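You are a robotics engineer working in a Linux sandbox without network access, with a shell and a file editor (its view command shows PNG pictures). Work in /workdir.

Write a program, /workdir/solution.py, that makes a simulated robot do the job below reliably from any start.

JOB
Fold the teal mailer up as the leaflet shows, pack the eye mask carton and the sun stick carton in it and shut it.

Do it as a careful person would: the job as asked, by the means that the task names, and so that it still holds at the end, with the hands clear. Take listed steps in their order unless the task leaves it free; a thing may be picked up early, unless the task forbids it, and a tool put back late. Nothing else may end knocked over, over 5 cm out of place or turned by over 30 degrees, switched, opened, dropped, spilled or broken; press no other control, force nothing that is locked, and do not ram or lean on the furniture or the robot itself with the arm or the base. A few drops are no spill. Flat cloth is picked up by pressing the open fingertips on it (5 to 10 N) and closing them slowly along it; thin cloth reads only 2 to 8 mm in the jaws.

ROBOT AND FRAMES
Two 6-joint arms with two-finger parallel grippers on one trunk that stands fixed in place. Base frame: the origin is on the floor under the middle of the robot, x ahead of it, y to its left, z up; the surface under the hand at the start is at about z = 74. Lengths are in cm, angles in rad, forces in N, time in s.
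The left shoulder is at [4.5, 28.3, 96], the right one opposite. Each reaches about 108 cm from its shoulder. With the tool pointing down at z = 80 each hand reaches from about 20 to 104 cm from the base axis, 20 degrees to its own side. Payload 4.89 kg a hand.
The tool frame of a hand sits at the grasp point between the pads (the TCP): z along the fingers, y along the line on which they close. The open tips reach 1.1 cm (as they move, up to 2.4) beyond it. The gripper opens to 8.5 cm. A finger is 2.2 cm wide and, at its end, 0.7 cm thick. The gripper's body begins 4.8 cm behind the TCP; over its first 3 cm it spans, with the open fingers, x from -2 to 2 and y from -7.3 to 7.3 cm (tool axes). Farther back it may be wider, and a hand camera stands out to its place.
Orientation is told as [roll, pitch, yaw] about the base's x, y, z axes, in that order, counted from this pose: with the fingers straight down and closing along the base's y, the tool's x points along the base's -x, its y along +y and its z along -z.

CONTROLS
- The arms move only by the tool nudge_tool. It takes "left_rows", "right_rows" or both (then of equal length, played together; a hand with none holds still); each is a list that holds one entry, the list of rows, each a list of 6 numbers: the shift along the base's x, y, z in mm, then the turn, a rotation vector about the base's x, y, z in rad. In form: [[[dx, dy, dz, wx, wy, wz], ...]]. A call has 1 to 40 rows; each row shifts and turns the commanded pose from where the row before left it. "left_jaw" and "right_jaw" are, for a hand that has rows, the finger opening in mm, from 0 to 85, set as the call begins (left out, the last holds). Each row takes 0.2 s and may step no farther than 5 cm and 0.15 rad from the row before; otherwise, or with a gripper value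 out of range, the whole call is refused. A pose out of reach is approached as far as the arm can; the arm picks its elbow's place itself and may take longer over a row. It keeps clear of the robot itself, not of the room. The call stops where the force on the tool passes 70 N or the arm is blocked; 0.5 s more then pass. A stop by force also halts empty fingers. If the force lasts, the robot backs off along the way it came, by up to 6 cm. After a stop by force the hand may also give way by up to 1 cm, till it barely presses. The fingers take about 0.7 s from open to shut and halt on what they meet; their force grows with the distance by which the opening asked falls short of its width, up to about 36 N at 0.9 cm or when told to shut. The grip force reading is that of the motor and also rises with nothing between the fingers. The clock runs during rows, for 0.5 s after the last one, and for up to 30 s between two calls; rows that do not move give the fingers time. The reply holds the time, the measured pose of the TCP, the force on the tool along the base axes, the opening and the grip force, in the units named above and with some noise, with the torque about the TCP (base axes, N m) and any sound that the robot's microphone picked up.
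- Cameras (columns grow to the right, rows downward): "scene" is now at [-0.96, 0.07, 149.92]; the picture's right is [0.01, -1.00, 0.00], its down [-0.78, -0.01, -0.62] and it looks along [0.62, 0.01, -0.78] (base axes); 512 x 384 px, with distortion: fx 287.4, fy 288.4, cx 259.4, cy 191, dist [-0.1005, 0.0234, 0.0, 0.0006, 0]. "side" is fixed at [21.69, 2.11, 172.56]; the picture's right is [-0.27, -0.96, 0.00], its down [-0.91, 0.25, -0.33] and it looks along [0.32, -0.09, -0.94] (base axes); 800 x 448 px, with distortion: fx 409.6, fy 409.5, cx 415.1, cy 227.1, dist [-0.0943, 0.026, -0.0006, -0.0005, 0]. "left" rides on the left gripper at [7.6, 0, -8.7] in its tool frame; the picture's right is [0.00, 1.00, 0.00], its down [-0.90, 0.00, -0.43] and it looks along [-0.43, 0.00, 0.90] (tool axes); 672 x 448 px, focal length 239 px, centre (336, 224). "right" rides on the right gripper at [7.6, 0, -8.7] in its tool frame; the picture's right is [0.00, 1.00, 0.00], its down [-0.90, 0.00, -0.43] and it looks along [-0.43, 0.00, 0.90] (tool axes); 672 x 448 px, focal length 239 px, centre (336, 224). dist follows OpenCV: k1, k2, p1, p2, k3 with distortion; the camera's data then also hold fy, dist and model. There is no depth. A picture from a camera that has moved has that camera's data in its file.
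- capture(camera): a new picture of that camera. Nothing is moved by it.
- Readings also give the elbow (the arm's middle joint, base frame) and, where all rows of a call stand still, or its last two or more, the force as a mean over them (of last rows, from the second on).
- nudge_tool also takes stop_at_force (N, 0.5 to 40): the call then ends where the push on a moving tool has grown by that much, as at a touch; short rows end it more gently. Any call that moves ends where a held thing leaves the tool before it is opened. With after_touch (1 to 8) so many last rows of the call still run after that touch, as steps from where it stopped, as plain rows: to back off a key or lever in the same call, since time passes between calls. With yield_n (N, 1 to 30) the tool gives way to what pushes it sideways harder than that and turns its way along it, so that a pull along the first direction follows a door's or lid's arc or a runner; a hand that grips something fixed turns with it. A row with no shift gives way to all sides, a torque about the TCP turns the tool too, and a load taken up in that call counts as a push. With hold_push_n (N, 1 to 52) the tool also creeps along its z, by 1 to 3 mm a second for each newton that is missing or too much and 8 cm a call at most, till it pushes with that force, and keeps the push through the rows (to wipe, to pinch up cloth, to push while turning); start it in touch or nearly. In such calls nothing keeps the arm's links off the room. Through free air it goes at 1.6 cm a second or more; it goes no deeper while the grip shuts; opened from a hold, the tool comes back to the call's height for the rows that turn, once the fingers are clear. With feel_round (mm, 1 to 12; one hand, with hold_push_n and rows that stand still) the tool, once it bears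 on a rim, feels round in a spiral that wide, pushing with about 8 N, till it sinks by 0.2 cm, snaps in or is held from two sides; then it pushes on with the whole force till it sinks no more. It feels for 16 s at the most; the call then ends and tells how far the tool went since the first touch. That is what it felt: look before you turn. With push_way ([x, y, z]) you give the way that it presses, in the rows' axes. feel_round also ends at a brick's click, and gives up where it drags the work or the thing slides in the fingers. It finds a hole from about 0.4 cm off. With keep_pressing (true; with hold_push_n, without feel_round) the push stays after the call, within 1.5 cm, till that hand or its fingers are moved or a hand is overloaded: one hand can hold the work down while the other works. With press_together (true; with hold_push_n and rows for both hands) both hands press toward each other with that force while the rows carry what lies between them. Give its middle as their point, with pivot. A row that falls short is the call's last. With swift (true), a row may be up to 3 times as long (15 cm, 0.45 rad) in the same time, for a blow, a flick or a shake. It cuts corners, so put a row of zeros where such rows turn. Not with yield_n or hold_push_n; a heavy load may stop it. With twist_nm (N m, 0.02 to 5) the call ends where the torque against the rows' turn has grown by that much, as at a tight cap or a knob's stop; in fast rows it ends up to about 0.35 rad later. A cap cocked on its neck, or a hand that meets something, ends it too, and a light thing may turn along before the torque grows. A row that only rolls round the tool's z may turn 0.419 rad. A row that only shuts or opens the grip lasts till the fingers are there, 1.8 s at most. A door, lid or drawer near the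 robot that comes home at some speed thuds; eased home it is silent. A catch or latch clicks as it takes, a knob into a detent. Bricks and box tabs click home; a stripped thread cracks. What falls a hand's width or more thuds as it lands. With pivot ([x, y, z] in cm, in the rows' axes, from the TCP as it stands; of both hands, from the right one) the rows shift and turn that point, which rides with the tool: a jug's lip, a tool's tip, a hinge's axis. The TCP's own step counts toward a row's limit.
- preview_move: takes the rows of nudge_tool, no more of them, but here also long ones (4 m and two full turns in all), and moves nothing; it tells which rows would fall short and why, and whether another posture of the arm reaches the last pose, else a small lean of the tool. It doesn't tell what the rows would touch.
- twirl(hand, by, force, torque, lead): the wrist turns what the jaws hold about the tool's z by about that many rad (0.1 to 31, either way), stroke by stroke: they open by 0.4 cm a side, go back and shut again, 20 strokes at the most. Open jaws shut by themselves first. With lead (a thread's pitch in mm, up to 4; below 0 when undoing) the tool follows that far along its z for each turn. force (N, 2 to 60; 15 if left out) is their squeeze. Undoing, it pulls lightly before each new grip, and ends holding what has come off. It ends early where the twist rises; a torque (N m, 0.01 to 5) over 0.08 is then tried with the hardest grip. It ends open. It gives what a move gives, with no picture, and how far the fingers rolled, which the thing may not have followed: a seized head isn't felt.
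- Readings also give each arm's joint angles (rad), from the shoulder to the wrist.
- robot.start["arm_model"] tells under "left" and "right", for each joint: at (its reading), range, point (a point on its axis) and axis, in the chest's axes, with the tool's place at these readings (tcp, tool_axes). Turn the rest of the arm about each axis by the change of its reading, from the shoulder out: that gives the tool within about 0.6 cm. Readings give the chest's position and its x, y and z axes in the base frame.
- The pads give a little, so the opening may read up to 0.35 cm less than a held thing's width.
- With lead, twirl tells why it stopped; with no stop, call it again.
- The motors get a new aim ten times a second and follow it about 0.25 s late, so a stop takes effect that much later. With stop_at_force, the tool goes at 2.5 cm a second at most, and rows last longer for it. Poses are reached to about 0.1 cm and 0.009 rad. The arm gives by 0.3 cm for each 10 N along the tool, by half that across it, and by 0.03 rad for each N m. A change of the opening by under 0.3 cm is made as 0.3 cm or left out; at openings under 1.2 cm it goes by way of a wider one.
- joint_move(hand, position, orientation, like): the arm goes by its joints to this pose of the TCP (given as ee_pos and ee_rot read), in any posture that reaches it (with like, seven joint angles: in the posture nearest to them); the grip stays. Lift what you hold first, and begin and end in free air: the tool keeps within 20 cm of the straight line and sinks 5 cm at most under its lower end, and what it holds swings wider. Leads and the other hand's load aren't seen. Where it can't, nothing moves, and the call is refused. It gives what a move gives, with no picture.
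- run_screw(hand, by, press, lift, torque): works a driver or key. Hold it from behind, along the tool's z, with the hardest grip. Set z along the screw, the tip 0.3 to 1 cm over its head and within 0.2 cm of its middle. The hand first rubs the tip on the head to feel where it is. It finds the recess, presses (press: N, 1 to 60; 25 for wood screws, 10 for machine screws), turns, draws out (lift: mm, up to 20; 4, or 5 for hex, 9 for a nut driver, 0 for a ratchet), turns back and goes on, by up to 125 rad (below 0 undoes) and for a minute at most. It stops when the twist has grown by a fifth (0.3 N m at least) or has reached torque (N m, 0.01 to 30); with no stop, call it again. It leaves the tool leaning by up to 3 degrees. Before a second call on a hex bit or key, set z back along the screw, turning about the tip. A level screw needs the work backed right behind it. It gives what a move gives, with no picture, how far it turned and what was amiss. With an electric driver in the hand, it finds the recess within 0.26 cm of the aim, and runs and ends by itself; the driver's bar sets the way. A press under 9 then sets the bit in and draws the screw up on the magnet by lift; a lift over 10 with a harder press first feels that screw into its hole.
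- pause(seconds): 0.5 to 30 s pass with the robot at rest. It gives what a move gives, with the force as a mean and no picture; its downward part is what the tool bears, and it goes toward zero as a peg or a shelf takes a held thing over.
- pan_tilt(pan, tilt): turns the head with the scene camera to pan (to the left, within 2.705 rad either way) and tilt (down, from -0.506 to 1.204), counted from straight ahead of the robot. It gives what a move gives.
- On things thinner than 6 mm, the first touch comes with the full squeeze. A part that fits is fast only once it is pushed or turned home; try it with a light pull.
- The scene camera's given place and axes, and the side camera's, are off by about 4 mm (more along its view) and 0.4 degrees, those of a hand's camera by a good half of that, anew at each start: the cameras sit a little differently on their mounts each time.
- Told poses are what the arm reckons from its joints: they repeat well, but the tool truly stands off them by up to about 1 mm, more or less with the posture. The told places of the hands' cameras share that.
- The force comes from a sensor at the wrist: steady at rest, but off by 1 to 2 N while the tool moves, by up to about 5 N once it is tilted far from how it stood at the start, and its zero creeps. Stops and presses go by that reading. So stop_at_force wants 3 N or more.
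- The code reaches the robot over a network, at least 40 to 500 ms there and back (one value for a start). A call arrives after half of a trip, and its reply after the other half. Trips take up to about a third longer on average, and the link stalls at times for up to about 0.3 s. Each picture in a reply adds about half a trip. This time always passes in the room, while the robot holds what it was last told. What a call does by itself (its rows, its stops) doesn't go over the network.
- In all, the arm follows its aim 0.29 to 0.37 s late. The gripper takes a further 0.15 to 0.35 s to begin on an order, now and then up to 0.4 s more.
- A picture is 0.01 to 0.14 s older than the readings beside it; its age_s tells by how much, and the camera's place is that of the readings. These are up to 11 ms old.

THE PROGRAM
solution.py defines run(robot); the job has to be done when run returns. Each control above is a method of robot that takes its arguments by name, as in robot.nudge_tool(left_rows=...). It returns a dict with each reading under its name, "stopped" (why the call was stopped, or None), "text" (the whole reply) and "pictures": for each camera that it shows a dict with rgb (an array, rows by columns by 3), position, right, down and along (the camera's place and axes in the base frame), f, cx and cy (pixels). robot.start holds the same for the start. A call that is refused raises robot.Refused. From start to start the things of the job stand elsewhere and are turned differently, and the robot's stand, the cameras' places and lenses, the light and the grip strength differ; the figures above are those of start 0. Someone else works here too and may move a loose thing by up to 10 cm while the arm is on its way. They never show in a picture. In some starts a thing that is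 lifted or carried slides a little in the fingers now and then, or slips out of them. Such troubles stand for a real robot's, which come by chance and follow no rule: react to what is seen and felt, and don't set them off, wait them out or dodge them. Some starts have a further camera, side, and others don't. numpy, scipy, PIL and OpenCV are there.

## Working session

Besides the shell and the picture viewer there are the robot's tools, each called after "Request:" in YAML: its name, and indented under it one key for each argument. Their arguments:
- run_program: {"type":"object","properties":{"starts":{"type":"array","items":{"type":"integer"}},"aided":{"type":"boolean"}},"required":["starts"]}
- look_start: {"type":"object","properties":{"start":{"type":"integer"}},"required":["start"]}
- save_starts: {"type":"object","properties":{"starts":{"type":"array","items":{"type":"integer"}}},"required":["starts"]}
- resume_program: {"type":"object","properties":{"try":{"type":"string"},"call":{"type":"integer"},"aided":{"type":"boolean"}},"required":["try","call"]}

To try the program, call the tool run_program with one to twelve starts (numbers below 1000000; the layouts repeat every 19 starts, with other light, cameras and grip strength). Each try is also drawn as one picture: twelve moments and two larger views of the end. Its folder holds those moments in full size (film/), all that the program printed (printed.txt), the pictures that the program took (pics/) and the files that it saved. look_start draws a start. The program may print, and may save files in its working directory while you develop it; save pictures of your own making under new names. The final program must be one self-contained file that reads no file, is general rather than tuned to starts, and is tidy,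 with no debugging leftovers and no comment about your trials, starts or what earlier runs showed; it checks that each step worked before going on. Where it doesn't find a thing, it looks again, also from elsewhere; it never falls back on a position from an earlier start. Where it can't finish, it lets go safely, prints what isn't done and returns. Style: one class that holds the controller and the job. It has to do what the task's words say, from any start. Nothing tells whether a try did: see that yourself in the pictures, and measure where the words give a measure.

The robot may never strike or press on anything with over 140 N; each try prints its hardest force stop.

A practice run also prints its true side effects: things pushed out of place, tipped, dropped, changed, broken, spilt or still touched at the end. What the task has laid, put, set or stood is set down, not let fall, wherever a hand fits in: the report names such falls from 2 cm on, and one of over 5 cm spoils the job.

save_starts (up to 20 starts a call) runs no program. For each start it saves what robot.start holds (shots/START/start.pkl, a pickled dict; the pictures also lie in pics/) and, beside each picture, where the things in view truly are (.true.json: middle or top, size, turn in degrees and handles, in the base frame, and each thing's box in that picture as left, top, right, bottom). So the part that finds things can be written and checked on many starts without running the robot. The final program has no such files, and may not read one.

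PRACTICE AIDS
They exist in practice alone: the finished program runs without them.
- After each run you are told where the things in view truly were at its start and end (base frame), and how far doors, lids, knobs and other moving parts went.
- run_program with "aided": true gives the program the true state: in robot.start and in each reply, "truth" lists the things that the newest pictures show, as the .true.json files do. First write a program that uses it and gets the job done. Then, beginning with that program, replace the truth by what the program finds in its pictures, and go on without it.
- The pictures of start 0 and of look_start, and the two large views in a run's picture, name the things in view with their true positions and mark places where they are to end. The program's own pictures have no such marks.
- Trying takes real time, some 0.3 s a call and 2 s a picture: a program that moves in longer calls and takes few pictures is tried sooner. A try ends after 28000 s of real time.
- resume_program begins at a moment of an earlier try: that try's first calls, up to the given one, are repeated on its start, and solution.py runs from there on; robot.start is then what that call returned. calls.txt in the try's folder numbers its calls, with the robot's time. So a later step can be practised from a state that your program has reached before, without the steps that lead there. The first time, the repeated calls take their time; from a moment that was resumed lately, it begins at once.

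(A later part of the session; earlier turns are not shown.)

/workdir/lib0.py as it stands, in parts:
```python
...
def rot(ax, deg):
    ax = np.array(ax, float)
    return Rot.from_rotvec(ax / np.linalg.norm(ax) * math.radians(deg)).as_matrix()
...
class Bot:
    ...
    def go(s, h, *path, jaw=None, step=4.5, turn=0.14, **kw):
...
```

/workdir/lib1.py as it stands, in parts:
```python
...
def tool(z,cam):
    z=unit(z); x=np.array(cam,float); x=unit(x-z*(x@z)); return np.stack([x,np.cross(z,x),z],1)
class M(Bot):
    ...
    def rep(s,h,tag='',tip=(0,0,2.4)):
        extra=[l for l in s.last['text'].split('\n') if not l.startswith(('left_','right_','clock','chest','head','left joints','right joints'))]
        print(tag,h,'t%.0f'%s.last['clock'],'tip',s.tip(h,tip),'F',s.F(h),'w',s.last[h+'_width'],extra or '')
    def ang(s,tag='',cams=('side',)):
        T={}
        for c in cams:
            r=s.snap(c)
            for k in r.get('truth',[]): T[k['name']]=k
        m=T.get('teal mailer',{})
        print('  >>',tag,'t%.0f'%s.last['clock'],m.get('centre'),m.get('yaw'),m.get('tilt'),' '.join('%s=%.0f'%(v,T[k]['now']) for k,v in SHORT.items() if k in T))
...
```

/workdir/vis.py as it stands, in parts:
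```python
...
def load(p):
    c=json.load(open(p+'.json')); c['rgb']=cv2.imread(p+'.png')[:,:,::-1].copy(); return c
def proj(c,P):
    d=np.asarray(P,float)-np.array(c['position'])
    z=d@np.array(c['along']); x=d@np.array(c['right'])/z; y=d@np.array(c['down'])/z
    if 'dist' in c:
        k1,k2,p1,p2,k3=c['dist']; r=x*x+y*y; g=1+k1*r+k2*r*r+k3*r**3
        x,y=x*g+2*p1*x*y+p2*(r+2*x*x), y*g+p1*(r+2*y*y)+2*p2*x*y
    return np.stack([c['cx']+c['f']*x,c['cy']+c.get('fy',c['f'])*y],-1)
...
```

Request:
run_program:
  starts: [4]
  aided: true

```text
start 4: the program ran to its end; ended at 36 s after 22 calls; force stops 5, the hardest at 97 N; side effects: gift is still touched; picture: runs/008_start4/film.png
truly, at the start (base frame, cm): teal mailer middle [65.5, 7.4, 74.1], turned -172.0 degrees; eye mask carton middle [60.9, 43.0, 74.9], turned 121.0 degrees; teal mailer inside top [65.5, 7.0, 74.3], turned -172.0 degrees; sun stick carton middle [60.9, -28.6, 74.9], turned 55.0 degrees; teal mailer tuck flap middle [68.6, -15.3, 74.1], turned to -0.0 degrees (shut 90.0, open 0.0); teal mailer lid middle [67.6, -8.0, 74.1], turned to -0.0 degrees (shut 90.0, open 0.0); teal mailer right lid wing middle [57.3, -9.4, 74.1], turned to 0.0 degrees (shut 90.0, open 0.0); teal mailer left lid wing middle [77.8, -6.6, 74.1], turned to 0.0 degrees (shut 90.0, open 0.0); pink rugby ball middle [82.5, 42.0, 79.6], turned 93.0 degrees; teal mailer back wall middle [66.5, -0.4, 74.1], turned to -0.0 degrees (shut 90.0, open 0.0); teal mailer right back ear middle [55.5, -1.8, 74.1], turned to 0.0 degrees (shut 90.0, open 0.0); teal mailer front wall middle [64.4, 15.1, 74.1], turned to 0.0 degrees (shut 90.0, open 0.0); teal mailer left back ear middle [77.5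, 1.3, 74.1], turned to 0.0 degrees (shut 90.0, open 0.0); teal mailer left front ear middle [75.4, 16.5, 74.1], turned to -0.0 degrees (shut 90.0, open 0.0); teal mailer right front ear middle [53.4, 13.5, 74.1], turned to -0.0 degrees (shut 90.0, open 0.0); teal mailer right outer wall middle [53.3, 5.7, 74.1], turned to -0.0 degrees (shut 90.0, open 0.0)
truly, at the end (base frame, cm): teal mailer middle [65.6, 7.6, 74.1], turned -174.0 degrees; eye mask carton middle [60.9, 43.0, 74.9], turned 121.0 degrees; teal mailer inside top [65.7, 7.2, 74.3], turned -174.0 degrees; sun stick carton middle [60.9, -28.6, 74.9], turned 55.0 degrees; teal mailer right inner wall middle [46.9, 5.7, 74.1], turned to -1.3 degrees (shut 90.0, open 0.0); teal mailer front wall middle [64.8, 15.3, 74.2], turned to 0.1 degrees (shut 90.0, open 0.0); teal mailer right wall top middle [50.1, 6.0, 74.2], turned to -1.1 degrees (shut 90.0, open 0.0); teal mailer right back ear middle [55.3, -1.2, 74.2], turned to 0.1 degrees (shut 90.0, open 0.0); teal mailer back wall middle [66.4, -0.3, 74.1], turned to -0.0 degrees (shut 90.0, open 0.0); teal mailer right outer wall middle [53.4, 6.3, 74.2], turned to 0.7 degrees (shut 90.0, open 0.0); teal mailer left outer wall middle [77.9, 8.8, 74.2], turned to 0.1 degrees (shut 90.0, open 0.0); teal mailer right lid wing middle [56.9, -8.9, 74.2], turned to 0.0 degrees (shut 90.0, open 0.0); teal mailer right front ear middle [53.8, 14.1, 74.2], turned to 0.0 degrees (shut 90.0, open 0.0); teal mailer left front ear middle [75.9, 16.3, 74.2], turned to 0.1 degrees (shut 90.0, open 0.0); teal mailer left back ear middle [77.5, 1.0, 74.2], turned to 0.0 degrees (shut 90.0, open 0.0); teal mailer left wall top middle [81.1, 9.1, 74.2], turned to -0.0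 degrees (shut 90.0, open 0.0)
truly, parts that move: teal mailer tuck flap turns from 90 (shut) to 0 (open) degrees: -0 at the start, -0 to -0 on the way, -0 at the end; teal mailer lid turns from 90 (shut) to 0 (open) degrees: -0 at the start, -0 to -0 on the way, -0 at the end; teal mailer right lid wing turns from 90 (shut) to 0 (open) degrees: 0 at the start, 0 to 0 on the way, 0 at the end; teal mailer left lid wing turns from 90 (shut) to 0 (open) degrees: 0 at the start, 0 to 0 on the way, 0 at the end; teal mailer back wall turns from 90 (shut) to 0 (open) degrees: -0 at the start, -0 to -0 on the way, -0 at the end; teal mailer right back ear turns from 90 (shut) to 0 (open) degrees: 0 at the start, 0 to 0.1 on the way, 0.1 at the end; teal mailer front wall turns from 90 (shut) to 0 (open) degrees: 0 at the start, 0 to 0.1 on the way, 0.1 at the end; teal mailer left back ear turns from 90 (shut) to 0 (open) degrees: 0 at the start, 0 to 0 on the way, 0 at the end
ol passed its limit at 97 N (the readings are from after the stop); the commanded pose is now the measured one']
stopped stopped in row 2 (right hand): the force on the tool passed its limit at 70 N (the readings are from after the stop); the commanded pose is now the measured one
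4 right t10 tip [19.41  5.53  0.9 ] F [1.59 2.   2.6 ] w 0.0 ['stops so far: 3, the hardest at 97 N', 'stopped in row 2 (right hand): the force on the tool passed its limit at 70 N (the readings are from after the stop); the commanded pose is now the measured one']
8 right t11 tip [19.34  3.52  0.85] F [-0.15 13.74 30.71] w 0.0 ['stops so far: 3, the hardest at 97 N']
12 right t12 tip [19.4   3.29  0.85] F [ 0.96  8.84 14.27] w 0.0 ['stops so far: 3, the hardest at 97 N']
20 right t14 tip [19.11  3.03  1.75] F [ 0.02  0.54 -0.15] w 0.0 ['stops so far: 3, the hardest at 97 N']
30 right t16 tip [18.29  3.    3.46] F [-0.17  0.44 -0.18] w 0.0 ['stops so far: 3, the hardest at 97 N']
  >> 30 t16 [65.6, 7.6, 74.1] -174.0 0 F=0 B=-0 Ro=1 Rt=-1 Ri=-2 Lo=0 Lt=-0 RFe=0 LFe=0 RBe=0 LBe=0 Rw=0
stopped stopped in row 2 (right hand): the force on the tool passed its limit at 70 N (the readings are from after the stop); the commanded pose is now the measured one
  >> 30 free t17 [65.6, 7.6, 74.1] -174.0 0 F=0 B=-0 Ro=1 Rt=-1 Ri=-1 Lo=0 Lt=-0 RFe=0 LFe=0 RBe=0 LBe=0 Rw=0
15 right t19 tip [19.46  3.03  0.89] F [-0.62  0.46  0.22] w 0.0 ['stops so far: 4, the hardest at 97 N']
30 right t21 tip [18.35  3.04  3.47] F [-0.12  0.42 -0.02] w 0.0 ['stops so far: 4, the hardest at 97 N']
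45 right t22 tip [16.7   3.03  5.61] F [-0.31  0.42 -0.16] w 0.0 ['stops so far: 4, the hardest at 97 N']
60 right t24 tip [14.52  3.02  7.29] F [-0.44  0.06 -0.14] w 0.0 ['stops so far: 4, the hardest at 97 N']
75 right t25 tip [12.01  3.06  8.37] F [-0.5   0.32 -0.06] w 0.0 ['stops so far: 4, the hardest at 97 N']
90 right t27 tip [9.26 3.02 8.72] F [-0.59  0.32 -0.22] w 0.0 ['stops so far: 4, the hardest at 97 N']
  >> 90 t27 [65.6, 7.6, 74.1] -174.0 0 F=0 B=-0 Ro=1 Rt=-1 Ri=-1 Lo=0 Lt=-0 RFe=0 LFe=0 RBe=0 LBe=0 Rw=0
stopped stopped in row 6 (right hand): the force on the tool passed its limit at 70 N (the readings are from after the stop); the commanded pose is now the measured one
  >> 90 free t30 [65.6, 7.6, 74.1] -174.0 0 F=0 B=-0 Ro=1 Rt=-1 Ri=-1 Lo=0 Lt=-0 RFe=0 LFe=0 RBe=0 LBe=0 Rw=0
  >> 90 free t30 [65.6, 7.6, 74.1] -174.0 0 F=0 B=-0 Ro=1 Rt=-1 Ri=-1 Lo=0 Lt=-0 RFe=0 LFe=0 RBe=0 LBe=0 Rw=0
96.91067004203796
```

```bash
cd /workdir; python3 -c "
from vis import *
out=[]
for n in ('019','021','025'):
    c=load(f'runs/002_start14/pics/{n}_right'); s=22
    xs=np.arange(-11,11,1/s); zs=np.arange(22,-4,-1/s)
    P=np.array([62,8,100.05])+xs[None,:,None]*np.array([1,0,0])+zs[:,None,None]*np.array([0,0,1])
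    uv=proj(c,P).astype(np.float32); im=cv2.remap(c['rgb'],uv[...,0],uv[...,1],cv2.INTER_CUBIC)
    im=(255*(im/255.)**.5).astype(np.uint8)
    for x in range(-10,11,2): cv2.line(im,((x+11)*s,0),((x+11)*s,999),(255,255,0) if x==0 else (120,120,255),1); cv2.putText(im,str(x),((x+11)*s+2,12),0,.4,(255,0,0),1)
    for z in range(-4,22,2): cv2.line(im,(0,(22-z)*s),(999,(22-z)*s),(255,255,0) if z==0 else (120,120,255),1); cv2.putText(im,str(z),(2,(22-z)*s-2),0,.4,(255,0,0),1)
    out.append(im); print(c['position'])
cv2.imwrite('v/a.png',np.hstack(out)[:,:,::-1])
"; MUJOCO_GL=osmesa python3 -c "
import mujoco
m=mujoco.MjModel.from_xml_string('<mujoco><worldbody><geom size=\"1\"/></worldbody></mujoco>'); r=mujoco.Renderer(m); print('osmesa ok')" 2>&1 | tail -1;  MUJOCO_GL=egl python3 -c "
import mujoco
m=mujoco.MjModel.from_xml_string('<mujoco><worldbody><geom size=\"1\"/></worldbody></mujoco>'); r=mujoco.Renderer(m); print('egl ok')" 2>&1 | tail -1
```

```text
[62.0, -22.67, 93.88]
[61.99, -22.69, 93.88]
[61.99, -22.7, 93.88]
AttributeError: 'NoneType' object has no attribute 'glGetError'
AttributeError: 'NoneType' object has no attribute 'eglQueryString'
```

View /workdir/v/a.png

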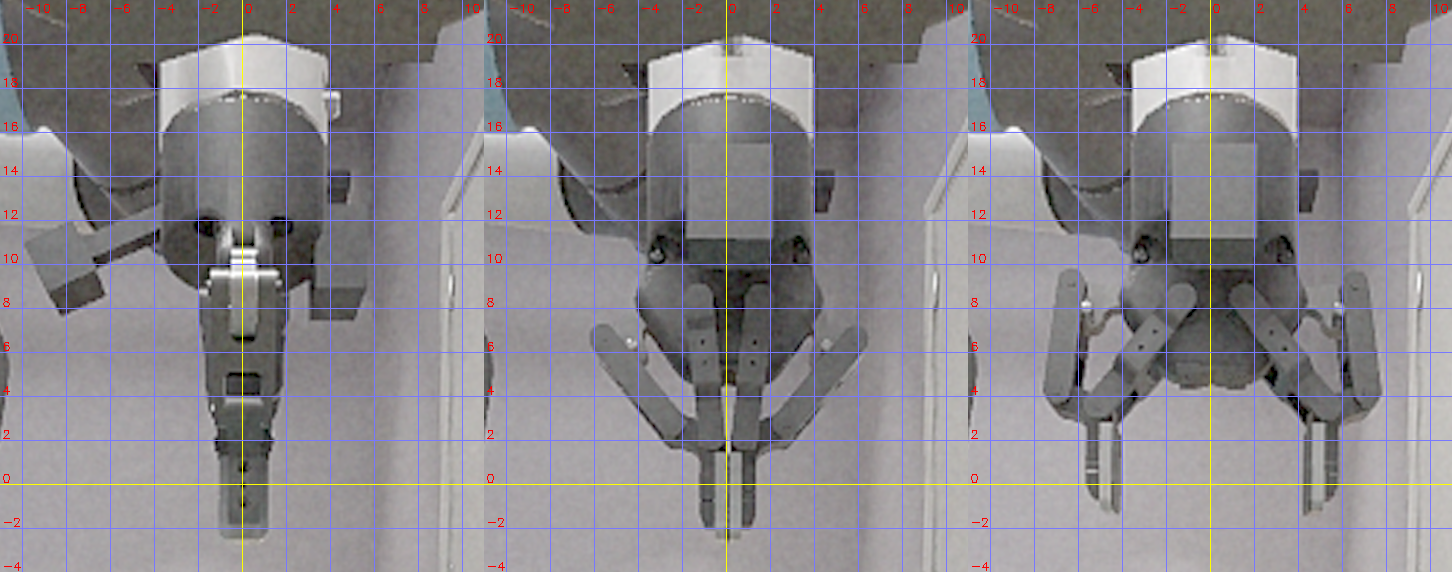

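```bash
cd /workdir; tail -n +1 runs/008_start4/calls.txt | head -3; cat > solution.py <<'E'
import sys; sys.path.insert(0,'/workdir')
from lib1 import *
def run(robot):
    t0=time.time()
    b=M(robot); b.o=np.array([65.5,7.4,74]); b.A=rot(Z,-172)
    TP=(-1.1,0,2.4)
    RR=tool([-.7,0,-1],X)
    def arc(a,r=11): a=math.radians(a); return np.array([9.3+r*math.cos(a),2.3,r*math.sin(a)])
    b.go('right',b.P([24,2.3,10],RR,TP),b.P([24,2.3,-2.4],RR,TP),b.P(arc(-12),RR,TP),jaw=0);b.rep('right','under',TP)
    for a in (-12,-9,-6,-3,0,5,10,20):
        b.go('right',*[b.P(arc(a),RR,TP)]*3); b.rep('right',a,TP)
    b.ang('20',('side',))
    b.go('right',b.P(arc(5),RR,TP),b.P(arc(-12),RR,TP)); b.ang('20 free',('side',))
    for a in (15,30,45,60,75,90):
        b.go('right',*[b.P(arc(a),RR,TP)]*3); b.rep('right',a,TP)
    b.ang('90',('side',))
    b.go('right',*[b.P(arc(a),RR,TP) for a in (75,60,45,30,15,0,-12)]); b.ang('90 free',('side',))
    robot.pause(seconds=5);  b.ang('90 free',('side',))
    print(time.time()-t0)
E
```

```text
1 3.0 s nudge_tool
2 7.0 s nudge_tool
3 8.3 s nudge_tool
```

Request:
resume_program:
  try: "runs/008_start4"
  call: 1
  aided: true

```text
start 4: the program ran to its end; ended at 40 s after 23 calls; force stops 0; side effects: gift is still touched; picture: runs/009_start4/film.png
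truly, at the start (base frame, cm): teal mailer middle [65.5, 7.4, 74.1], turned -172.0 degrees; eye mask carton middle [60.9, 43.0, 74.9], turned 121.0 degrees; teal mailer inside top [65.5, 7.0, 74.3], turned -172.0 degrees; sun stick carton middle [60.9, -28.6, 74.9], turned 55.0 degrees; teal mailer tuck flap middle [68.6, -15.3, 74.1], turned to -0.0 degrees (shut 90.0, open 0.0); teal mailer lid middle [67.6, -8.0, 74.1], turned to -0.0 degrees (shut 90.0, open 0.0); teal mailer right lid wing middle [57.3, -9.4, 74.1], turned to 0.0 degrees (shut 90.0, open 0.0); teal mailer left lid wing middle [77.8, -6.6, 74.1], turned to 0.0 degrees (shut 90.0, open 0.0); pink rugby ball middle [82.5, 42.0, 79.6], turned 93.0 degrees; teal mailer back wall middle [66.5, -0.4, 74.1], turned to -0.0 degrees (shut 90.0, open 0.0); teal mailer right back ear middle [55.5, -1.8, 74.1], turned to 0.0 degrees (shut 90.0, open 0.0); teal mailer front wall middle [64.4, 15.1, 74.1], turned to 0.0 degrees (shut 90.0, open 0.0); teal mailer left back ear middle [77.5, 1.3, 74.1], turned to 0.0 degrees (shut 90.0, open 0.0); teal mailer left front ear middle [75.4, 16.5, 74.1], turned to -0.0 degrees (shut 90.0, open 0.0); teal mailer right front ear middle [53.4, 13.5, 74.1], turned to -0.0 degrees (shut 90.0, open 0.0); teal mailer right outer wall middle [53.3, 5.7, 74.1], turned to -0.0 degrees (shut 90.0, open 0.0)
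truly, at the end (base frame, cm): teal mailer middle [65.5, 7.4, 74.1], turned -172.0 degrees; eye mask carton middle [60.9, 43.0, 74.9], turned 121.0 degrees; teal mailer inside top [65.5, 7.0, 74.3], turned -172.0 degrees; sun stick carton middle [60.9, -28.6, 74.9], turned 55.0 degrees; teal mailer front wall middle [64.4, 15.1, 74.1], turned to 0.0 degrees (shut 90.0, open 0.0); teal mailer back wall middle [66.6, -0.4, 74.1], turned to 0.0 degrees (shut 90.0, open 0.0); teal mailer right inner wall middle [49.4, 5.1, 80.6], turned to 1.4 degrees (shut 90.0, open 0.0); teal mailer right wall top middle [51.6, 5.5, 78.3], turned to 1.3 degrees (shut 90.0, open 0.0); teal mailer right outer wall middle [54.1, 5.8, 76.1], turned to 41.8 degrees (shut 90.0, open 0.0); teal mailer right back ear middle [55.5, -1.8, 74.1], turned to 0.0 degrees (shut 90.0, open 0.0); teal mailer left outer wall middle [77.7, 9.1, 74.1], turned to 0.0 degrees (shut 90.0, open 0.0); teal mailer left front ear middle [75.5, 16.5, 74.2], turned to 0.0 degrees (shut 90.0, open 0.0); teal mailer right front ear middle [53.4, 13.5, 74.2], turned to 0.0 degrees (shut 90.0, open 0.0); teal mailer left back ear middle [77.6, 1.3, 74.2], turned to 0.0 degrees (shut 90.0, open 0.0); teal mailer left wall top middle [80.9, 9.5, 74.2], turned to -0.0 degrees (shut 90.0, open 0.0); teal mailer lid middle [67.6, -8.0, 74.2], turned to -0.0 degrees (shut 90.0, open 0.0)
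truly, parts that move: teal mailer tuck flap turns from 90 (shut) to 0 (open) degrees: -0 at the start, -0 to -0 on the way, -0 at the end; teal mailer lid turns from 90 (shut) to 0 (open) degrees: -0 at the start, -0 to -0 on the way, -0 at the end; teal mailer right lid wing turns from 90 (shut) to 0 (open) degrees: 0 at the start, 0 to 0 on the way, 0 at the end; teal mailer left lid wing turns from 90 (shut) to 0 (open) degrees: 0 at the start, 0 to 0 on the way, 0 at the end; teal mailer back wall turns from 90 (shut) to 0 (open) degrees: -0 at the start, -0 to -0 on the way, 0 at the end; teal mailer right back ear turns from 90 (shut) to 0 (open) degrees: 0 at the start, 0 to 0 on the way, 0 at the end; teal mailer front wall turns from 90 (shut) to 0 (open) degrees: 0 at the start, 0 to 0 on the way, 0 at the end; teal mailer left back ear turns from 90 (shut) to 0 (open) degrees: 0 at the start, 0 to 0 on the way, 0 at the end
under right t6 tip [20.06  2.27 -2.28] F [ 0.24  0.27 -0.7 ] w 0.0 
-12 right t8 tip [20.06  2.26 -2.25] F [-0.24  0.02 -0.78] w 0.0 
-9 right t10 tip [20.2   2.26 -1.7 ] F [-0.42  0.22 -1.26] w 0.0 
-6 right t11 tip [20.2   2.28 -1.11] F [-0.36 -0.11 -1.23] w 0.0 
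-3 right t13 tip [20.26  2.3  -0.56] F [-0.5   0.17 -1.74] w 0.0 
0 right t14 tip [20.29  2.27  0.02] F [ 0.13  0.28 -1.61] w 0.0 
5 right t16 tip [20.23  2.3   0.97] F [-0.06  0.06 -1.73] w 0.0 
10 right t17 tip [20.13  2.26  1.93] F [ 0.12  0.22 -1.83] w 0.0 
20 right t19 tip [19.63  2.28  3.79] F [ 0.19  0.22 -1.71] w 0.0 
  >> 20 t19 [65.5, 7.4, 74.1] -172.0 0 F=0 B=0 lid=-0 Ro=17 Rt=8 Ri=7 Lo=0 Lt=-0 RFe=0 LFe=0 RBe=0 LBe=0
  >> 20 free t20 [65.5, 7.4, 74.1] -172.0 0 F=0 B=0 lid=-0 Ro=4 Rt=1 Ri=1 Lo=0 Lt=-0 RFe=0 LFe=0 RBe=0 LBe=0
15 right t22 tip [19.88  2.27  2.84] F [ 0.24  0.19 -1.74] w 0.0 
30 right t24 tip [18.81  2.28  5.53] F [ 0.25  0.3  -1.85] w 0.0 
45 right t26 tip [17.06  2.25  7.85] F [-0.03  0.16 -1.96] w 0.0 
60 right t27 tip [14.77  2.27  9.59] F [ 0.1   0.06 -1.86] w 0.0 
75 right t29 tip [12.1   2.27 10.7 ] F [ 0.26  0.07 -1.43] w 0.0 
90 right t30 tip [ 9.25  2.3  11.05] F [-0.22 -0.05 -1.27] w 0.0 
  >> 90 t30 [65.5, 7.4, 74.1] -172.0 0 F=0 B=0 lid=-0 Ro=86 Rt=6 Ri=6 Lo=0 Lt=-0 RFe=0 LFe=0 RBe=0 LBe=0
  >> 90 free t33 [65.5, 7.4, 74.1] -172.0 0 F=0 B=0 lid=-0 Ro=42 Rt=1 Ri=1 Lo=0 Lt=-0 RFe=0 LFe=0 RBe=0 LBe=0
  >> 90 free t33 [65.5, 7.4, 74.1] -172.0 0 F=0 B=0 lid=-0 Ro=42 Rt=1 Ri=1 Lo=0 Lt=-0 RFe=0 LFe=0 RBe=0 LBe=0
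116.0627133846283
```

```bash
cd /workdir; tail -3 runs/009_start4/calls.txt; cat > solution.py <<'E'
import sys; sys.path.insert(0,'/workdir')
from lib1 import *
def run(robot):
    t0=time.time()
    b=M(robot); b.o=np.array([65.5,7.4,74]); b.A=rot(Z,-172)
    RL=tool([0,.8,-1],X)
    p,R=b.cmd['left']
    b.go('left',(p+[0,0,2],R),b.P([0,-8,2],RL),b.P([0,-8,.8],RL),b.P([0,-8,-.2],RL)); b.rep('left','held')
    TP=(-1.1,0,2.4)
    def at(a,r=11):
        RR=tool([-.7 if a<90 else -.7+.5*(a-90)/90,0,-1],X)
        a=math.radians(a); return b.P([9.3+r*math.cos(a),2.3,r*math.sin(a)+(.7 if a>2 else 0)],RR,TP)
    cur=0
    for top in (90,90,120,150):
        b.go('right',*[at(a) for a in range(cur,top+1,10)]); b.ang(top,('side',)); b.rep('right',top,TP)
        cur=20
        b.go('right',*[at(a) for a in range(top,cur-1,-10)]); b.ang('free',('side',))
    for dwell in (0,15):
        b.go('right',*[at(a) for a in range(cur,161,10)],at(170,9),at(176,7),at(180,5)); b.ang('180',('side',)); b.rep('right',180,TP)
        if dwell: robot.pause(seconds=dwell)
        b.go('right',at(176,7),at(170,9),*[at(a) for a in range(160,49,-10)]); b.ang('free',('side',)); cur=50
    robot.pause(seconds=10);  b.ang('free',('side',))
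    print(time.time()-t0)
E
```

```text
22 33.2 s capture
23 39.1 s pause
24 39.4 s capture
```

Request:
resume_program:
  try: "runs/009_start4"
  call: 23
  aided: true

```text
start 4: the program ran to its end; ended at 114 s after 28 calls; force stops 0; side effects: gift front is still touched; gift right inner is still touched; picture: runs/010_start4/film.png
truly, at the start (base frame, cm): teal mailer middle [65.5, 7.4, 74.1], turned -172.0 degrees; eye mask carton middle [60.9, 43.0, 74.9], turned 121.0 degrees; teal mailer inside top [65.5, 7.0, 74.3], turned -172.0 degrees; sun stick carton middle [60.9, -28.6, 74.9], turned 55.0 degrees; teal mailer tuck flap middle [68.6, -15.3, 74.1], turned to -0.0 degrees (shut 90.0, open 0.0); teal mailer lid middle [67.6, -8.0, 74.1], turned to -0.0 degrees (shut 90.0, open 0.0); teal mailer right lid wing middle [57.3, -9.4, 74.1], turned to 0.0 degrees (shut 90.0, open 0.0); teal mailer left lid wing middle [77.8, -6.6, 74.1], turned to 0.0 degrees (shut 90.0, open 0.0); pink rugby ball middle [82.5, 42.0, 79.6], turned 93.0 degrees; teal mailer back wall middle [66.5, -0.4, 74.1], turned to -0.0 degrees (shut 90.0, open 0.0); teal mailer right back ear middle [55.5, -1.8, 74.1], turned to 0.0 degrees (shut 90.0, open 0.0); teal mailer front wall middle [64.4, 15.1, 74.1], turned to 0.0 degrees (shut 90.0, open 0.0); teal mailer left back ear middle [77.5, 1.3, 74.1], turned to 0.0 degrees (shut 90.0, open 0.0); teal mailer left front ear middle [75.4, 16.5, 74.1], turned to -0.0 degrees (shut 90.0, open 0.0); teal mailer right front ear middle [53.4, 13.5, 74.1], turned to -0.0 degrees (shut 90.0, open 0.0); teal mailer right outer wall middle [53.3, 5.7, 74.1], turned to -0.0 degrees (shut 90.0, open 0.0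)
truly, at the end (base frame, cm): teal mailer middle [63.5, 7.0, 74.1], turned 179.0 degrees; eye mask carton middle [60.9, 43.0, 74.9], turned 121.0 degrees; teal mailer inside top [63.5, 6.6, 74.3], turned 179.0 degrees; sun stick carton middle [60.9, -28.6, 74.9], turned 55.0 degrees; teal mailer front wall middle [63.6, 14.8, 74.1], turned to -0.0 degrees (shut 90.0, open 0.0); teal mailer right inner wall middle [47.6, 7.2, 80.4], turned to -1.0 degrees (shut 90.0, open 0.0); teal mailer right wall top middle [49.0, 7.2, 77.5], turned to 35.3 degrees (shut 90.0, open 0.0); teal mailer right outer wall middle [51.6, 7.2, 75.7], turned to 30.9 degrees (shut 90.0, open 0.0); teal mailer left front ear middle [74.7, 14.5, 74.2], turned to 0.2 degrees (shut 90.0, open 0.0); teal mailer right back ear middle [52.2, -0.6, 74.2], turned to 0.1 degrees (shut 90.0, open 0.0); teal mailer right front ear middle [52.5, 14.8, 74.2], turned to 0.2 degrees (shut 90.0, open 0.0); teal mailer right lid wing middle [52.9, -8.4, 74.2], turned to 0.0 degrees (shut 90.0, open 0.0); teal mailer left outer wall middle [75.8, 6.8, 74.2], turned to 0.5 degrees (shut 90.0, open 0.0); teal mailer back wall middle [63.4, -0.9, 74.2], turned to 0.2 degrees (shut 90.0, open 0.0); teal mailer left wall top middle [79.1, 6.7, 74.2], turned to -0.0 degrees (shut 90.0, open 0.0); teal mailer left back ear middle [74.5, -0.9, 74.2], turned to 0.1 degrees (shut 90.0, open 0.0)
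truly, parts that move: teal mailer tuck flap turns from 90 (shut) to 0 (open) degrees: -0 at the start, -0 to -0 on the way, -0 at the end; teal mailer lid turns from 90 (shut) to 0 (open) degrees: -0 at the start, -0 to -0 on the way, -0 at the end; teal mailer right lid wing turns from 90 (shut) to 0 (open) degrees: 0 at the start, 0 to 0 on the way, 0 at the end; teal mailer left lid wing turns from 90 (shut) to 0 (open) degrees: 0 at the start, 0 to 0 on the way, 0 at the end; teal mailer back wall turns from 90 (shut) to 0 (open) degrees: -0 at the start, -0 to 0.3 on the way, 0.2 at the end; teal mailer right back ear turns from 90 (shut) to 0 (open) degrees: 0 at the start, 0 to 0.1 on the way, 0.1 at the end; teal mailer front wall turns from 90 (shut) to 0 (open) degrees: 0 at the start, 0 to 0 on the way, -0 at the end; teal mailer left back ear turns from 90 (shut) to 0 (open) degrees: 0 at the start, 0 to 0.1 on the way, 0.1 at the end
held left t41 tip [ 0.07 -7.92  0.46] F [ 6.78  3.69 31.5 ] w 0.0 
  >> 90 t45 [65.5, 7.4, 74.1] -172.0 0 F=-0 B=-0 Ro=88 Rt=4 Ri=3 Lo=0 Lt=-0 RFe=0 LFe=0 RBe=0 LBe=0 Rw=0
90 right t45 tip [ 9.33  2.26 11.12] F [ 0.26 -0.34 -0.5 ] w 0.0 
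  >> free t48 [65.5, 7.4, 74.1] -172.0 0 F=-0 B=-0 Ro=46 Rt=1 Ri=1 Lo=0 Lt=-0 RFe=0 LFe=0 RBe=0 LBe=0 Rw=0
  >> 90 t51 [65.5, 7.4, 74.1] -172.0 0 F=-0 B=-0 Ro=88 Rt=4 Ri=3 Lo=0 Lt=-0 RFe=0 LFe=0 RBe=0 LBe=0 Rw=-0
90 right t51 tip [ 9.23  2.25 11.1 ] F [ 0.42  0.14 -0.6 ] w 0.0 
  >> free t54 [65.5, 7.4, 74.1] -172.0 0 F=-0 B=-0 Ro=48 Rt=1 Ri=1 Lo=0 Lt=-0 RFe=0 LFe=0 RBe=0 LBe=0 Rw=-0
  >> 120 t57 [65.5, 7.4, 74.1] -172.0 0 F=-0 B=-0 lid=0 Ro=116 Rt=4 Ri=4 Lo=0 Lt=-0 RFe=0 LFe=0 RBe=0 Rw=0
120 right t57 tip [ 3.79  2.28 10.33] F [-0.14 -0.28  0.  ] w 0.0 
  >> free t61 [65.5, 7.4, 74.1] -172.0 0 F=-0 B=-0 Ro=58 Rt=1 Ri=1 Lo=0 Lt=-0 RFe=0 LFe=0 RBe=0 LBe=0 Rw=0
  >> 150 t65 [65.5, 7.4, 74.1] -172.0 0 F=-0 B=-0 lid=0 Ro=139 Rt=10 Ri=9 Lo=0 RFe=0 LFe=0 RBe=0 LBe=0 Rw=0
150 right t65 tip [-0.23  2.25  6.27] F [ 0.78 -0.21  0.9 ] w 0.0 
  >> free t69 [65.5, 7.4, 74.1] -172.0 0 F=-0 B=-0 Ro=73 Rt=2 Ri=2 Lo=0 Lt=-0 RFe=0 LFe=0 RBe=0 LBe=0 Rw=0
  >> 180 t74 [63.5, 7.0, 74.1] 179.0 0 F=0 B=0 lid=-0 Ro=132 Rt=99 Ri=-14 Lo=0 RFe=0 LFe=0 RBe=0 LBe=0 Rw=0
180 right t74 tip [3.05 1.97 2.98] F [-23.82  -4.23  34.9 ] w 0.0 
  >> free t78 [63.5, 7.0, 74.1] 179.0 0 F=-0 B=0 Ro=31 Rt=36 Ri=-1 Lo=0 Lt=-0 RFe=0 LFe=0 RBe=0 LBe=0 Rw=0
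  >> 180 t82 [63.5, 7.0, 74.1] 179.0 0 F=-0 B=0 lid=-0 Ro=43 Rt=39 Ri=-1 Lo=0 RFe=0 LFe=0 RBe=0 LBe=0 Rw=0
180 right t82 tip [4.29 2.23 0.78] F [-1.09  0.15 -0.3 ] w 0.0 
  >> free t102 [63.5, 7.0, 74.1] 179.0 0 F=-0 B=0 Ro=31 Rt=35 Ri=-1 Lo=0 Lt=-0 RFe=0 LFe=0 RBe=0 LBe=0 Rw=0
  >> free t102 [63.5, 7.0, 74.1] 179.0 0 F=-0 B=0 Ro=31 Rt=35 Ri=-1 Lo=0 Lt=-0 RFe=0 LFe=0 RBe=0 LBe=0 Rw=0
219.52135682106018
```

```bash
cd /workdir; grep -n "" runs/010_start4/calls.txt | sed -n '38,44p'; cat > solution.py <<'E'
import sys; sys.path.insert(0,'/workdir')
from lib1 import *
def run(robot):
    t0=time.time()
    b=M(robot); b.o=np.array([65.5,7.4,74]); b.A=rot(Z,-172)
    TP=(-1.1,0,2.4)
    def at(a,r=11):
        RR=tool([-.7 if a<90 else -.7+.5*(a-90)/90,0,-1],X)
        a=math.radians(a); return b.P([9.3+r*math.cos(a),2.3,r*math.sin(a)+(.7 if a>2 else 0)],RR,TP)
    def back(top): b.go('right',*[at(a) for a in range(top,49,-10)]); b.ang('free',('side',))
    b.go('right',*[at(a) for a in range(20,141,10)]); b.ang(140,('side',))
    back(140)
    b.go('right',*[at(a) for a in range(50,141,10)]); robot.pause(seconds=20); b.ang('140 dwell',('side',))
    back(140)
    b.go('right',*[at(a) for a in range(50,131,10)])
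    RR=tool([-.2,0,-1],X); TQ=(-1.1,0,2.4)
    def on(a,r=4.5): a=math.radians(a); return b.P([9.3+r*math.cos(a)+.15*math.sin(a),1,.15+r*math.sin(a)-.15*math.cos(a)],RR,TQ)
    for a in (130,135,140,145,150,155,160):
        b.go('right',*[on(a)]*3); b.rep('right',a,TQ)
        if a in(140,150,160): b.ang(a,('side',))
    b.go('right',*[on(a) for a in (150,135,120)],at(120,8),at(110),at(90),at(70),at(50)); b.ang('free',('side',))
    print(time.time()-t0)
E
```

```text
38:38 65.0 s capture
39:39 68.9 s nudge_tool
40:40 69.2 s capture
41:41 73.8 s nudge_tool
42:42 74.1 s capture
43:43 77.9 s nudge_tool
44:44 78.2 s capture
```

Request:
resume_program:
  try: "runs/010_start4"
  call: 41
  aided: true

```text
start 4: the program ran to its end; ended at 125 s after 22 calls; force stops 1, the hardest at 70 N; side effects: none; picture: runs/011_start4/film.png
truly, at the start (base frame, cm): teal mailer middle [65.5, 7.4, 74.1], turned -172.0 degrees; eye mask carton middle [60.9, 43.0, 74.9], turned 121.0 degrees; teal mailer inside top [65.5, 7.0, 74.3], turned -172.0 degrees; sun stick carton middle [60.9, -28.6, 74.9], turned 55.0 degrees; teal mailer tuck flap middle [68.6, -15.3, 74.1], turned to -0.0 degrees (shut 90.0, open 0.0); teal mailer lid middle [67.6, -8.0, 74.1], turned to -0.0 degrees (shut 90.0, open 0.0); teal mailer right lid wing middle [57.3, -9.4, 74.1], turned to 0.0 degrees (shut 90.0, open 0.0); teal mailer left lid wing middle [77.8, -6.6, 74.1], turned to 0.0 degrees (shut 90.0, open 0.0); pink rugby ball middle [82.5, 42.0, 79.6], turned 93.0 degrees; teal mailer back wall middle [66.5, -0.4, 74.1], turned to -0.0 degrees (shut 90.0, open 0.0); teal mailer right back ear middle [55.5, -1.8, 74.1], turned to 0.0 degrees (shut 90.0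, open 0.0); teal mailer front wall middle [64.4, 15.1, 74.1], turned to 0.0 degrees (shut 90.0, open 0.0); teal mailer left back ear middle [77.5, 1.3, 74.1], turned to 0.0 degrees (shut 90.0, open 0.0); teal mailer left front ear middle [75.4, 16.5, 74.1], turned to -0.0 degrees (shut 90.0, open 0.0); teal mailer right front ear middle [53.4, 13.5, 74.1], turned to -0.0 degrees (shut 90.0, open 0.0); teal mailer right outer wall middle [53.3, 5.7, 74.1], turned to -0.0 degrees (shut 90.0, open 0.0)
truly, at the end (base frame, cm): teal mailer middle [55.1, 6.3, 74.2], turned 165.0 degrees; eye mask carton middle [60.9, 43.0, 74.9], turned 121.0 degrees; teal mailer inside top [55.0, 6.0, 74.3], turned 165.0 degrees; sun stick carton middle [60.9, -28.6, 74.9], turned 55.0 degrees; teal mailer right inner wall middle [46.7, 8.6, 82.7], turned to -3.4 degrees (shut 90.0, open 0.0); teal mailer left front ear middle [67.8, 10.8, 74.2], turned to 1.1 degrees (shut 90.0, open 0.0); teal mailer front wall middle [57.2, 13.9, 74.2], turned to -0.0 degrees (shut 90.0, open 0.0); teal mailer right wall top middle [44.9, 9.1, 80.1], turned to 53.3 degrees (shut 90.0, open 0.0); teal mailer right outer wall middle [45.4, 9.0, 77.0], turned to 75.8 degrees (shut 90.0, open 0.0); teal mailer right back ear middle [42.3, 1.9, 74.2], turned to 0.5 degrees (shut 90.0, open 0.0); teal mailer back wall middle [53.0, -1.2, 74.2], turned to 0.1 degrees (shut 90.0, open 0.0); teal mailer left outer wall middle [66.9, 3.1, 74.2], turned to 0.3 degrees (shut 90.0, open 0.0); teal mailer right lid wing middle [41.0, -5.9, 74.2], turned to 0.0 degrees (shut 90.0, open 0.0); teal mailer lid middle [51.0, -8.6, 74.2], turned to -0.1 degrees (shut 90.0, open 0.0); teal mailer left wall top middle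 [70.1, 2.2, 74.2], turned to -0.0 degrees (shut 90.0, open 0.0); teal mailer right front ear middle [46.4, 16.7, 74.2], turned to 1.3 degrees (shut 90.0, open 0.0)
truly, parts that move: teal mailer tuck flap turns from 90 (shut) to 0 (open) degrees: -0 at the start, -0 to -0 on the way, -0 at the end; teal mailer lid turns from 90 (shut) to 0 (open) degrees: -0 at the start, -0.1 to -0 on the way, -0.1 at the end; teal mailer right lid wing turns from 90 (shut) to 0 (open) degrees: 0 at the start, 0 to 0 on the way, 0 at the end; teal mailer left lid wing turns from 90 (shut) to 0 (open) degrees: 0 at the start, 0 to 0 on the way, -0 at the end; teal mailer back wall turns from 90 (shut) to 0 (open) degrees: -0 at the start, -0 to 0.3 on the way, 0.1 at the end; teal mailer right back ear turns from 90 (shut) to 0 (open) degrees: 0 at the start, 0 to 0.5 on the way, 0.5 at the end; teal mailer front wall turns from 90 (shut) to 0 (open) degrees: 0 at the start, 0 to 0.1 on the way, -0 at the end; teal mailer left back ear turns from 90 (shut) to 0 (open) degrees: 0 at the start, 0 to 0.7 on the way, 0.7 at the end
stopped stopped in row 3 (left hand): the force on the tool passed its limit at 70 N (the readings are from after the stop); the commanded pose is now the measured one
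  >> 140 t75 [55.1, 6.3, 74.2] 165.0 0 F=0 B=0 lid=-0 Ro=83 Rt=57 Ri=-3 Lo=0 Lt=-0 Li=-0 LFe=1 LBe=1 Lw=-0
  >> free t78 [55.1, 6.3, 74.2] 165.0 0 F=-0 B=0 lid=-0 Ro=76 Rt=53 Ri=-3 Lo=0 Lt=-0 RFe=1 LFe=1 RBe=0 Rw=0
  >> 140 dwell t82 [55.1, 6.3, 74.2] 165.0 0 F=-0 B=0 Ro=76 Rt=53 Ri=-3 Lo=0 Lt=-0 Li=-0 RFe=1 LFe=1 LBe=1 Lw=-0
  >> free t106 [55.1, 6.3, 74.2] 165.0 0 F=-0 B=0 lid=-0 Ro=76 Rt=53 Ri=-3 Lo=0 Lt=-0 RFe=1 LFe=1 RBe=0 Rw=0
130 right t112 tip [6.54 0.85 4.34] F [-0.32 -0.31 -0.02] w 0.0 ['stops so far: 1, the hardest at 70 N']
135 right t113 tip [6.23 0.85 4.03] F [-0.3   0.06  0.26] w 0.0 ['stops so far: 1, the hardest at 70 N']
140 right t115 tip [5.92 0.87 3.72] F [-0.14  0.06  0.56] w 0.0 ['stops so far: 1, the hardest at 70 N']
  >> 140 t115 [55.1, 6.3, 74.2] 165.0 0 F=-0 B=0 lid=-0 Ro=76 Rt=53 Ri=-3 Lo=0 Lt=-0 Li=-0 RFe=1 LFe=1 LBe=1
145 right t117 tip [5.71 0.9  3.44] F [-0.31 -0.15  0.43] w 0.0 ['stops so far: 1, the hardest at 70 N']
150 right t118 tip [5.44 0.89 3.11] F [-0.31  0.14  0.57] w 0.0 ['stops so far: 1, the hardest at 70 N']
  >> 150 t118 [55.1, 6.3, 74.2] 165.0 0 F=-0 B=0 lid=-0 Ro=76 Rt=53 Ri=-3 Lo=0 Lt=-0 Li=-0 RFe=1 LFe=1 LBe=1
155 right t120 tip [5.24 0.87 2.82] F [-0.32 -0.21  0.38] w 0.0 ['stops so far: 1, the hardest at 70 N']
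160 right t122 tip [5.14 0.9  2.41] F [-0.66 -0.34  0.49] w 0.0 ['stops so far: 1, the hardest at 70 N']
  >> 160 t122 [55.1, 6.3, 74.2] 165.0 0 F=-0 B=0 lid=-0 Ro=76 Rt=53 Ri=-3 Lo=0 Lt=-0 Li=-0 RFe=1 LFe=1 LBe=1
  >> free t125 [55.1, 6.3, 74.2] 165.0 0 F=-0 B=0 lid=-0 Ro=76 Rt=53 Ri=-3 Lo=0 Lt=-0 RFe=1 LFe=1 RBe=0 Rw=0
91.58769273757935
```

Request:
resume_program:
  try: "runs/010_start4"
  call: 39
  aided: true

```text
start 4: the program ran to its end; ended at 122 s after 22 calls; force stops 0; side effects: gift front is still touched; picture: runs/012_start4/film.png
truly, at the start (base frame, cm): teal mailer middle [65.5, 7.4, 74.1], turned -172.0 degrees; eye mask carton middle [60.9, 43.0, 74.9], turned 121.0 degrees; teal mailer inside top [65.5, 7.0, 74.3], turned -172.0 degrees; sun stick carton middle [60.9, -28.6, 74.9], turned 55.0 degrees; teal mailer tuck flap middle [68.6, -15.3, 74.1], turned to -0.0 degrees (shut 90.0, open 0.0); teal mailer lid middle [67.6, -8.0, 74.1], turned to -0.0 degrees (shut 90.0, open 0.0); teal mailer right lid wing middle [57.3, -9.4, 74.1], turned to 0.0 degrees (shut 90.0, open 0.0); teal mailer left lid wing middle [77.8, -6.6, 74.1], turned to 0.0 degrees (shut 90.0, open 0.0); pink rugby ball middle [82.5, 42.0, 79.6], turned 93.0 degrees; teal mailer back wall middle [66.5, -0.4, 74.1], turned to -0.0 degrees (shut 90.0, open 0.0); teal mailer right back ear middle [55.5, -1.8, 74.1], turned to 0.0 degrees (shut 90.0, open 0.0); teal mailer front wall middle [64.4, 15.1, 74.1], turned to 0.0 degrees (shut 90.0, open 0.0); teal mailer left back ear middle [77.5, 1.3, 74.1], turned to 0.0 degrees (shut 90.0, open 0.0); teal mailer left front ear middle [75.4, 16.5, 74.1], turned to -0.0 degrees (shut 90.0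, open 0.0); teal mailer right front ear middle [53.4, 13.5, 74.1], turned to -0.0 degrees (shut 90.0, open 0.0); teal mailer right outer wall middle [53.3, 5.7, 74.1], turned to -0.0 degrees (shut 90.0, open 0.0)
truly, at the end (base frame, cm): teal mailer middle [65.8, 7.5, 74.2], turned -171.0 degrees; eye mask carton middle [60.9, 43.0, 74.9], turned 121.0 degrees; teal mailer inside top [65.8, 7.1, 74.3], turned -171.0 degrees; sun stick carton middle [60.9, -28.6, 74.9], turned 55.0 degrees; teal mailer front wall middle [64.6, 15.3, 74.1], turned to 0.0 degrees (shut 90.0, open 0.0); teal mailer right inner wall middle [55.7, 6.0, 83.6], turned to 1.2 degrees (shut 90.0, open 0.0); teal mailer right wall top middle [55.9, 6.0, 80.4], turned to 1.2 degrees (shut 90.0, open 0.0); teal mailer left front ear middle [75.6, 16.8, 74.2], turned to 0.1 degrees (shut 90.0, open 0.0); teal mailer right front ear middle [53.6, 13.5, 74.2], turned to 0.1 degrees (shut 90.0, open 0.0); teal mailer right outer wall middle [56.2, 6.1, 77.1], turned to 84.1 degrees (shut 90.0, open 0.0); teal mailer right back ear middle [55.9, -1.7, 74.2], turned to 0.0 degrees (shut 90.0, open 0.0); teal mailer left outer wall middle [77.9, 9.4, 74.2], turned to 0.0 degrees (shut 90.0, open 0.0); teal mailer back wall middle [66.9, -0.2, 74.2], turned to -0.1 degrees (shut 90.0, open 0.0); teal mailer left wall top middle [81.2, 9.9, 74.2], turned to -0.0 degrees (shut 90.0, open 0.0); teal mailer right lid wing middle [57.9, -9.4, 74.2], turned to 0.0 degrees (shut 90.0, open 0.0); teal mailer left back ear middle [77.9, 1.6, 74.2], turned to 0.0 degrees (shut 90.0, open 0.0)
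truly, parts that move: teal mailer tuck flap turns from 90 (shut) to 0 (open) degrees: -0 at the start, -0 to -0 on the way, -0 at the end; teal mailer lid turns from 90 (shut) to 0 (open) degrees: -0 at the start, -0 to -0 on the way, 0 at the end; teal mailer right lid wing turns from 90 (shut) to 0 (open) degrees: 0 at the start, 0 to 0 on the way, 0 at the end; teal mailer left lid wing turns from 90 (shut) to 0 (open) degrees: 0 at the start, 0 to 0 on the way, 0 at the end; teal mailer back wall turns from 90 (shut) to 0 (open) degrees: -0 at the start, -0.1 to -0 on the way, -0.1 at the end; teal mailer right back ear turns from 90 (shut) to 0 (open) degrees: 0 at the start, 0 to 0 on the way, 0 at the end; teal mailer front wall turns from 90 (shut) to 0 (open) degrees: 0 at the start, 0 to 0 on the way, 0 at the end; teal mailer left back ear turns from 90 (shut) to 0 (open) degrees: 0 at the start, 0 to 0 on the way, 0 at the end
  >> 140 t72 [65.5, 7.4, 74.1] -172.0 0 F=-0 B=-0 lid=0 Ro=136 Rt=3 Ri=3 Lo=0 RFe=0 LFe=0 RBe=0 LBe=0 Rw=0
  >> free t76 [65.5, 7.4, 74.1] -172.0 0 F=-0 B=-0 Ro=75 Rt=2 Ri=2 Lo=0 Lt=-0 RFe=0 LFe=0 RBe=0 LBe=0 Rw=0
  >> 140 dwell t79 [65.5, 7.4, 74.1] -172.0 0 F=-0 B=-0 lid=0 Ro=136 Rt=3 Ri=3 Lo=0 RFe=0 LFe=0 RBe=0 LBe=0 Rw=0
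  >> free t103 [65.5, 7.4, 74.1] -172.0 0 F=-0 B=-0 Ro=79 Rt=2 Ri=2 Lo=0 Lt=-0 RFe=0 LFe=0 RBe=0 LBe=0 Rw=0
130 right t108 tip [6.59 0.93 3.68] F [ 0.05 -0.14  0.73] w 0.0 
135 right t110 tip [6.25 0.94 3.42] F [ 0.58 -0.27  0.68] w 0.0 
140 right t111 tip [6.03 0.96 3.23] F [ 1.78 -0.29  1.54] w 0.0 
  >> 140 t111 [65.5, 7.4, 74.1] -172.0 0 F=-0 B=-0 lid=0 Ro=139 Rt=1 Ri=1 Lo=0 Lt=-0 RFe=0 LFe=0 RBe=0 Rw=0
145 right t113 tip [5.91 0.95 3.09] F [6.46 0.26 5.4 ] w 0.0 
150 right t114 tip [5.78 0.96 3.01] F [10.36  1.66 11.43] w 0.0 
  >> 150 t114 [65.6, 7.4, 74.1] -172.0 0 F=-0 B=-0 lid=0 Ro=142 Rt=1 Ri=1 Lo=0 Lt=-0 RFe=0 LFe=0 RBe=0 Rw=0
155 right t116 tip [5.63 0.94 2.96] F [14.79  3.12 18.5 ] w 0.0 
160 right t118 tip [5.53 0.95 2.96] F [18.36  4.34 25.39] w 0.0 
  >> 160 t118 [65.8, 7.5, 74.1] -171.0 0 F=-0 B=-0 lid=0 Ro=143 Rt=1 Ri=1 Lo=0 Lt=-0 RFe=0 LFe=0 RBe=0 Rw=0
  >> free t121 [65.8, 7.5, 74.2] -171.0 0 F=0 B=-0 Ro=84 Rt=1 Ri=1 Lo=0 Lt=-0 RFe=0 LFe=0 RBe=0 LBe=0 Rw=0
172.74693894386292
```

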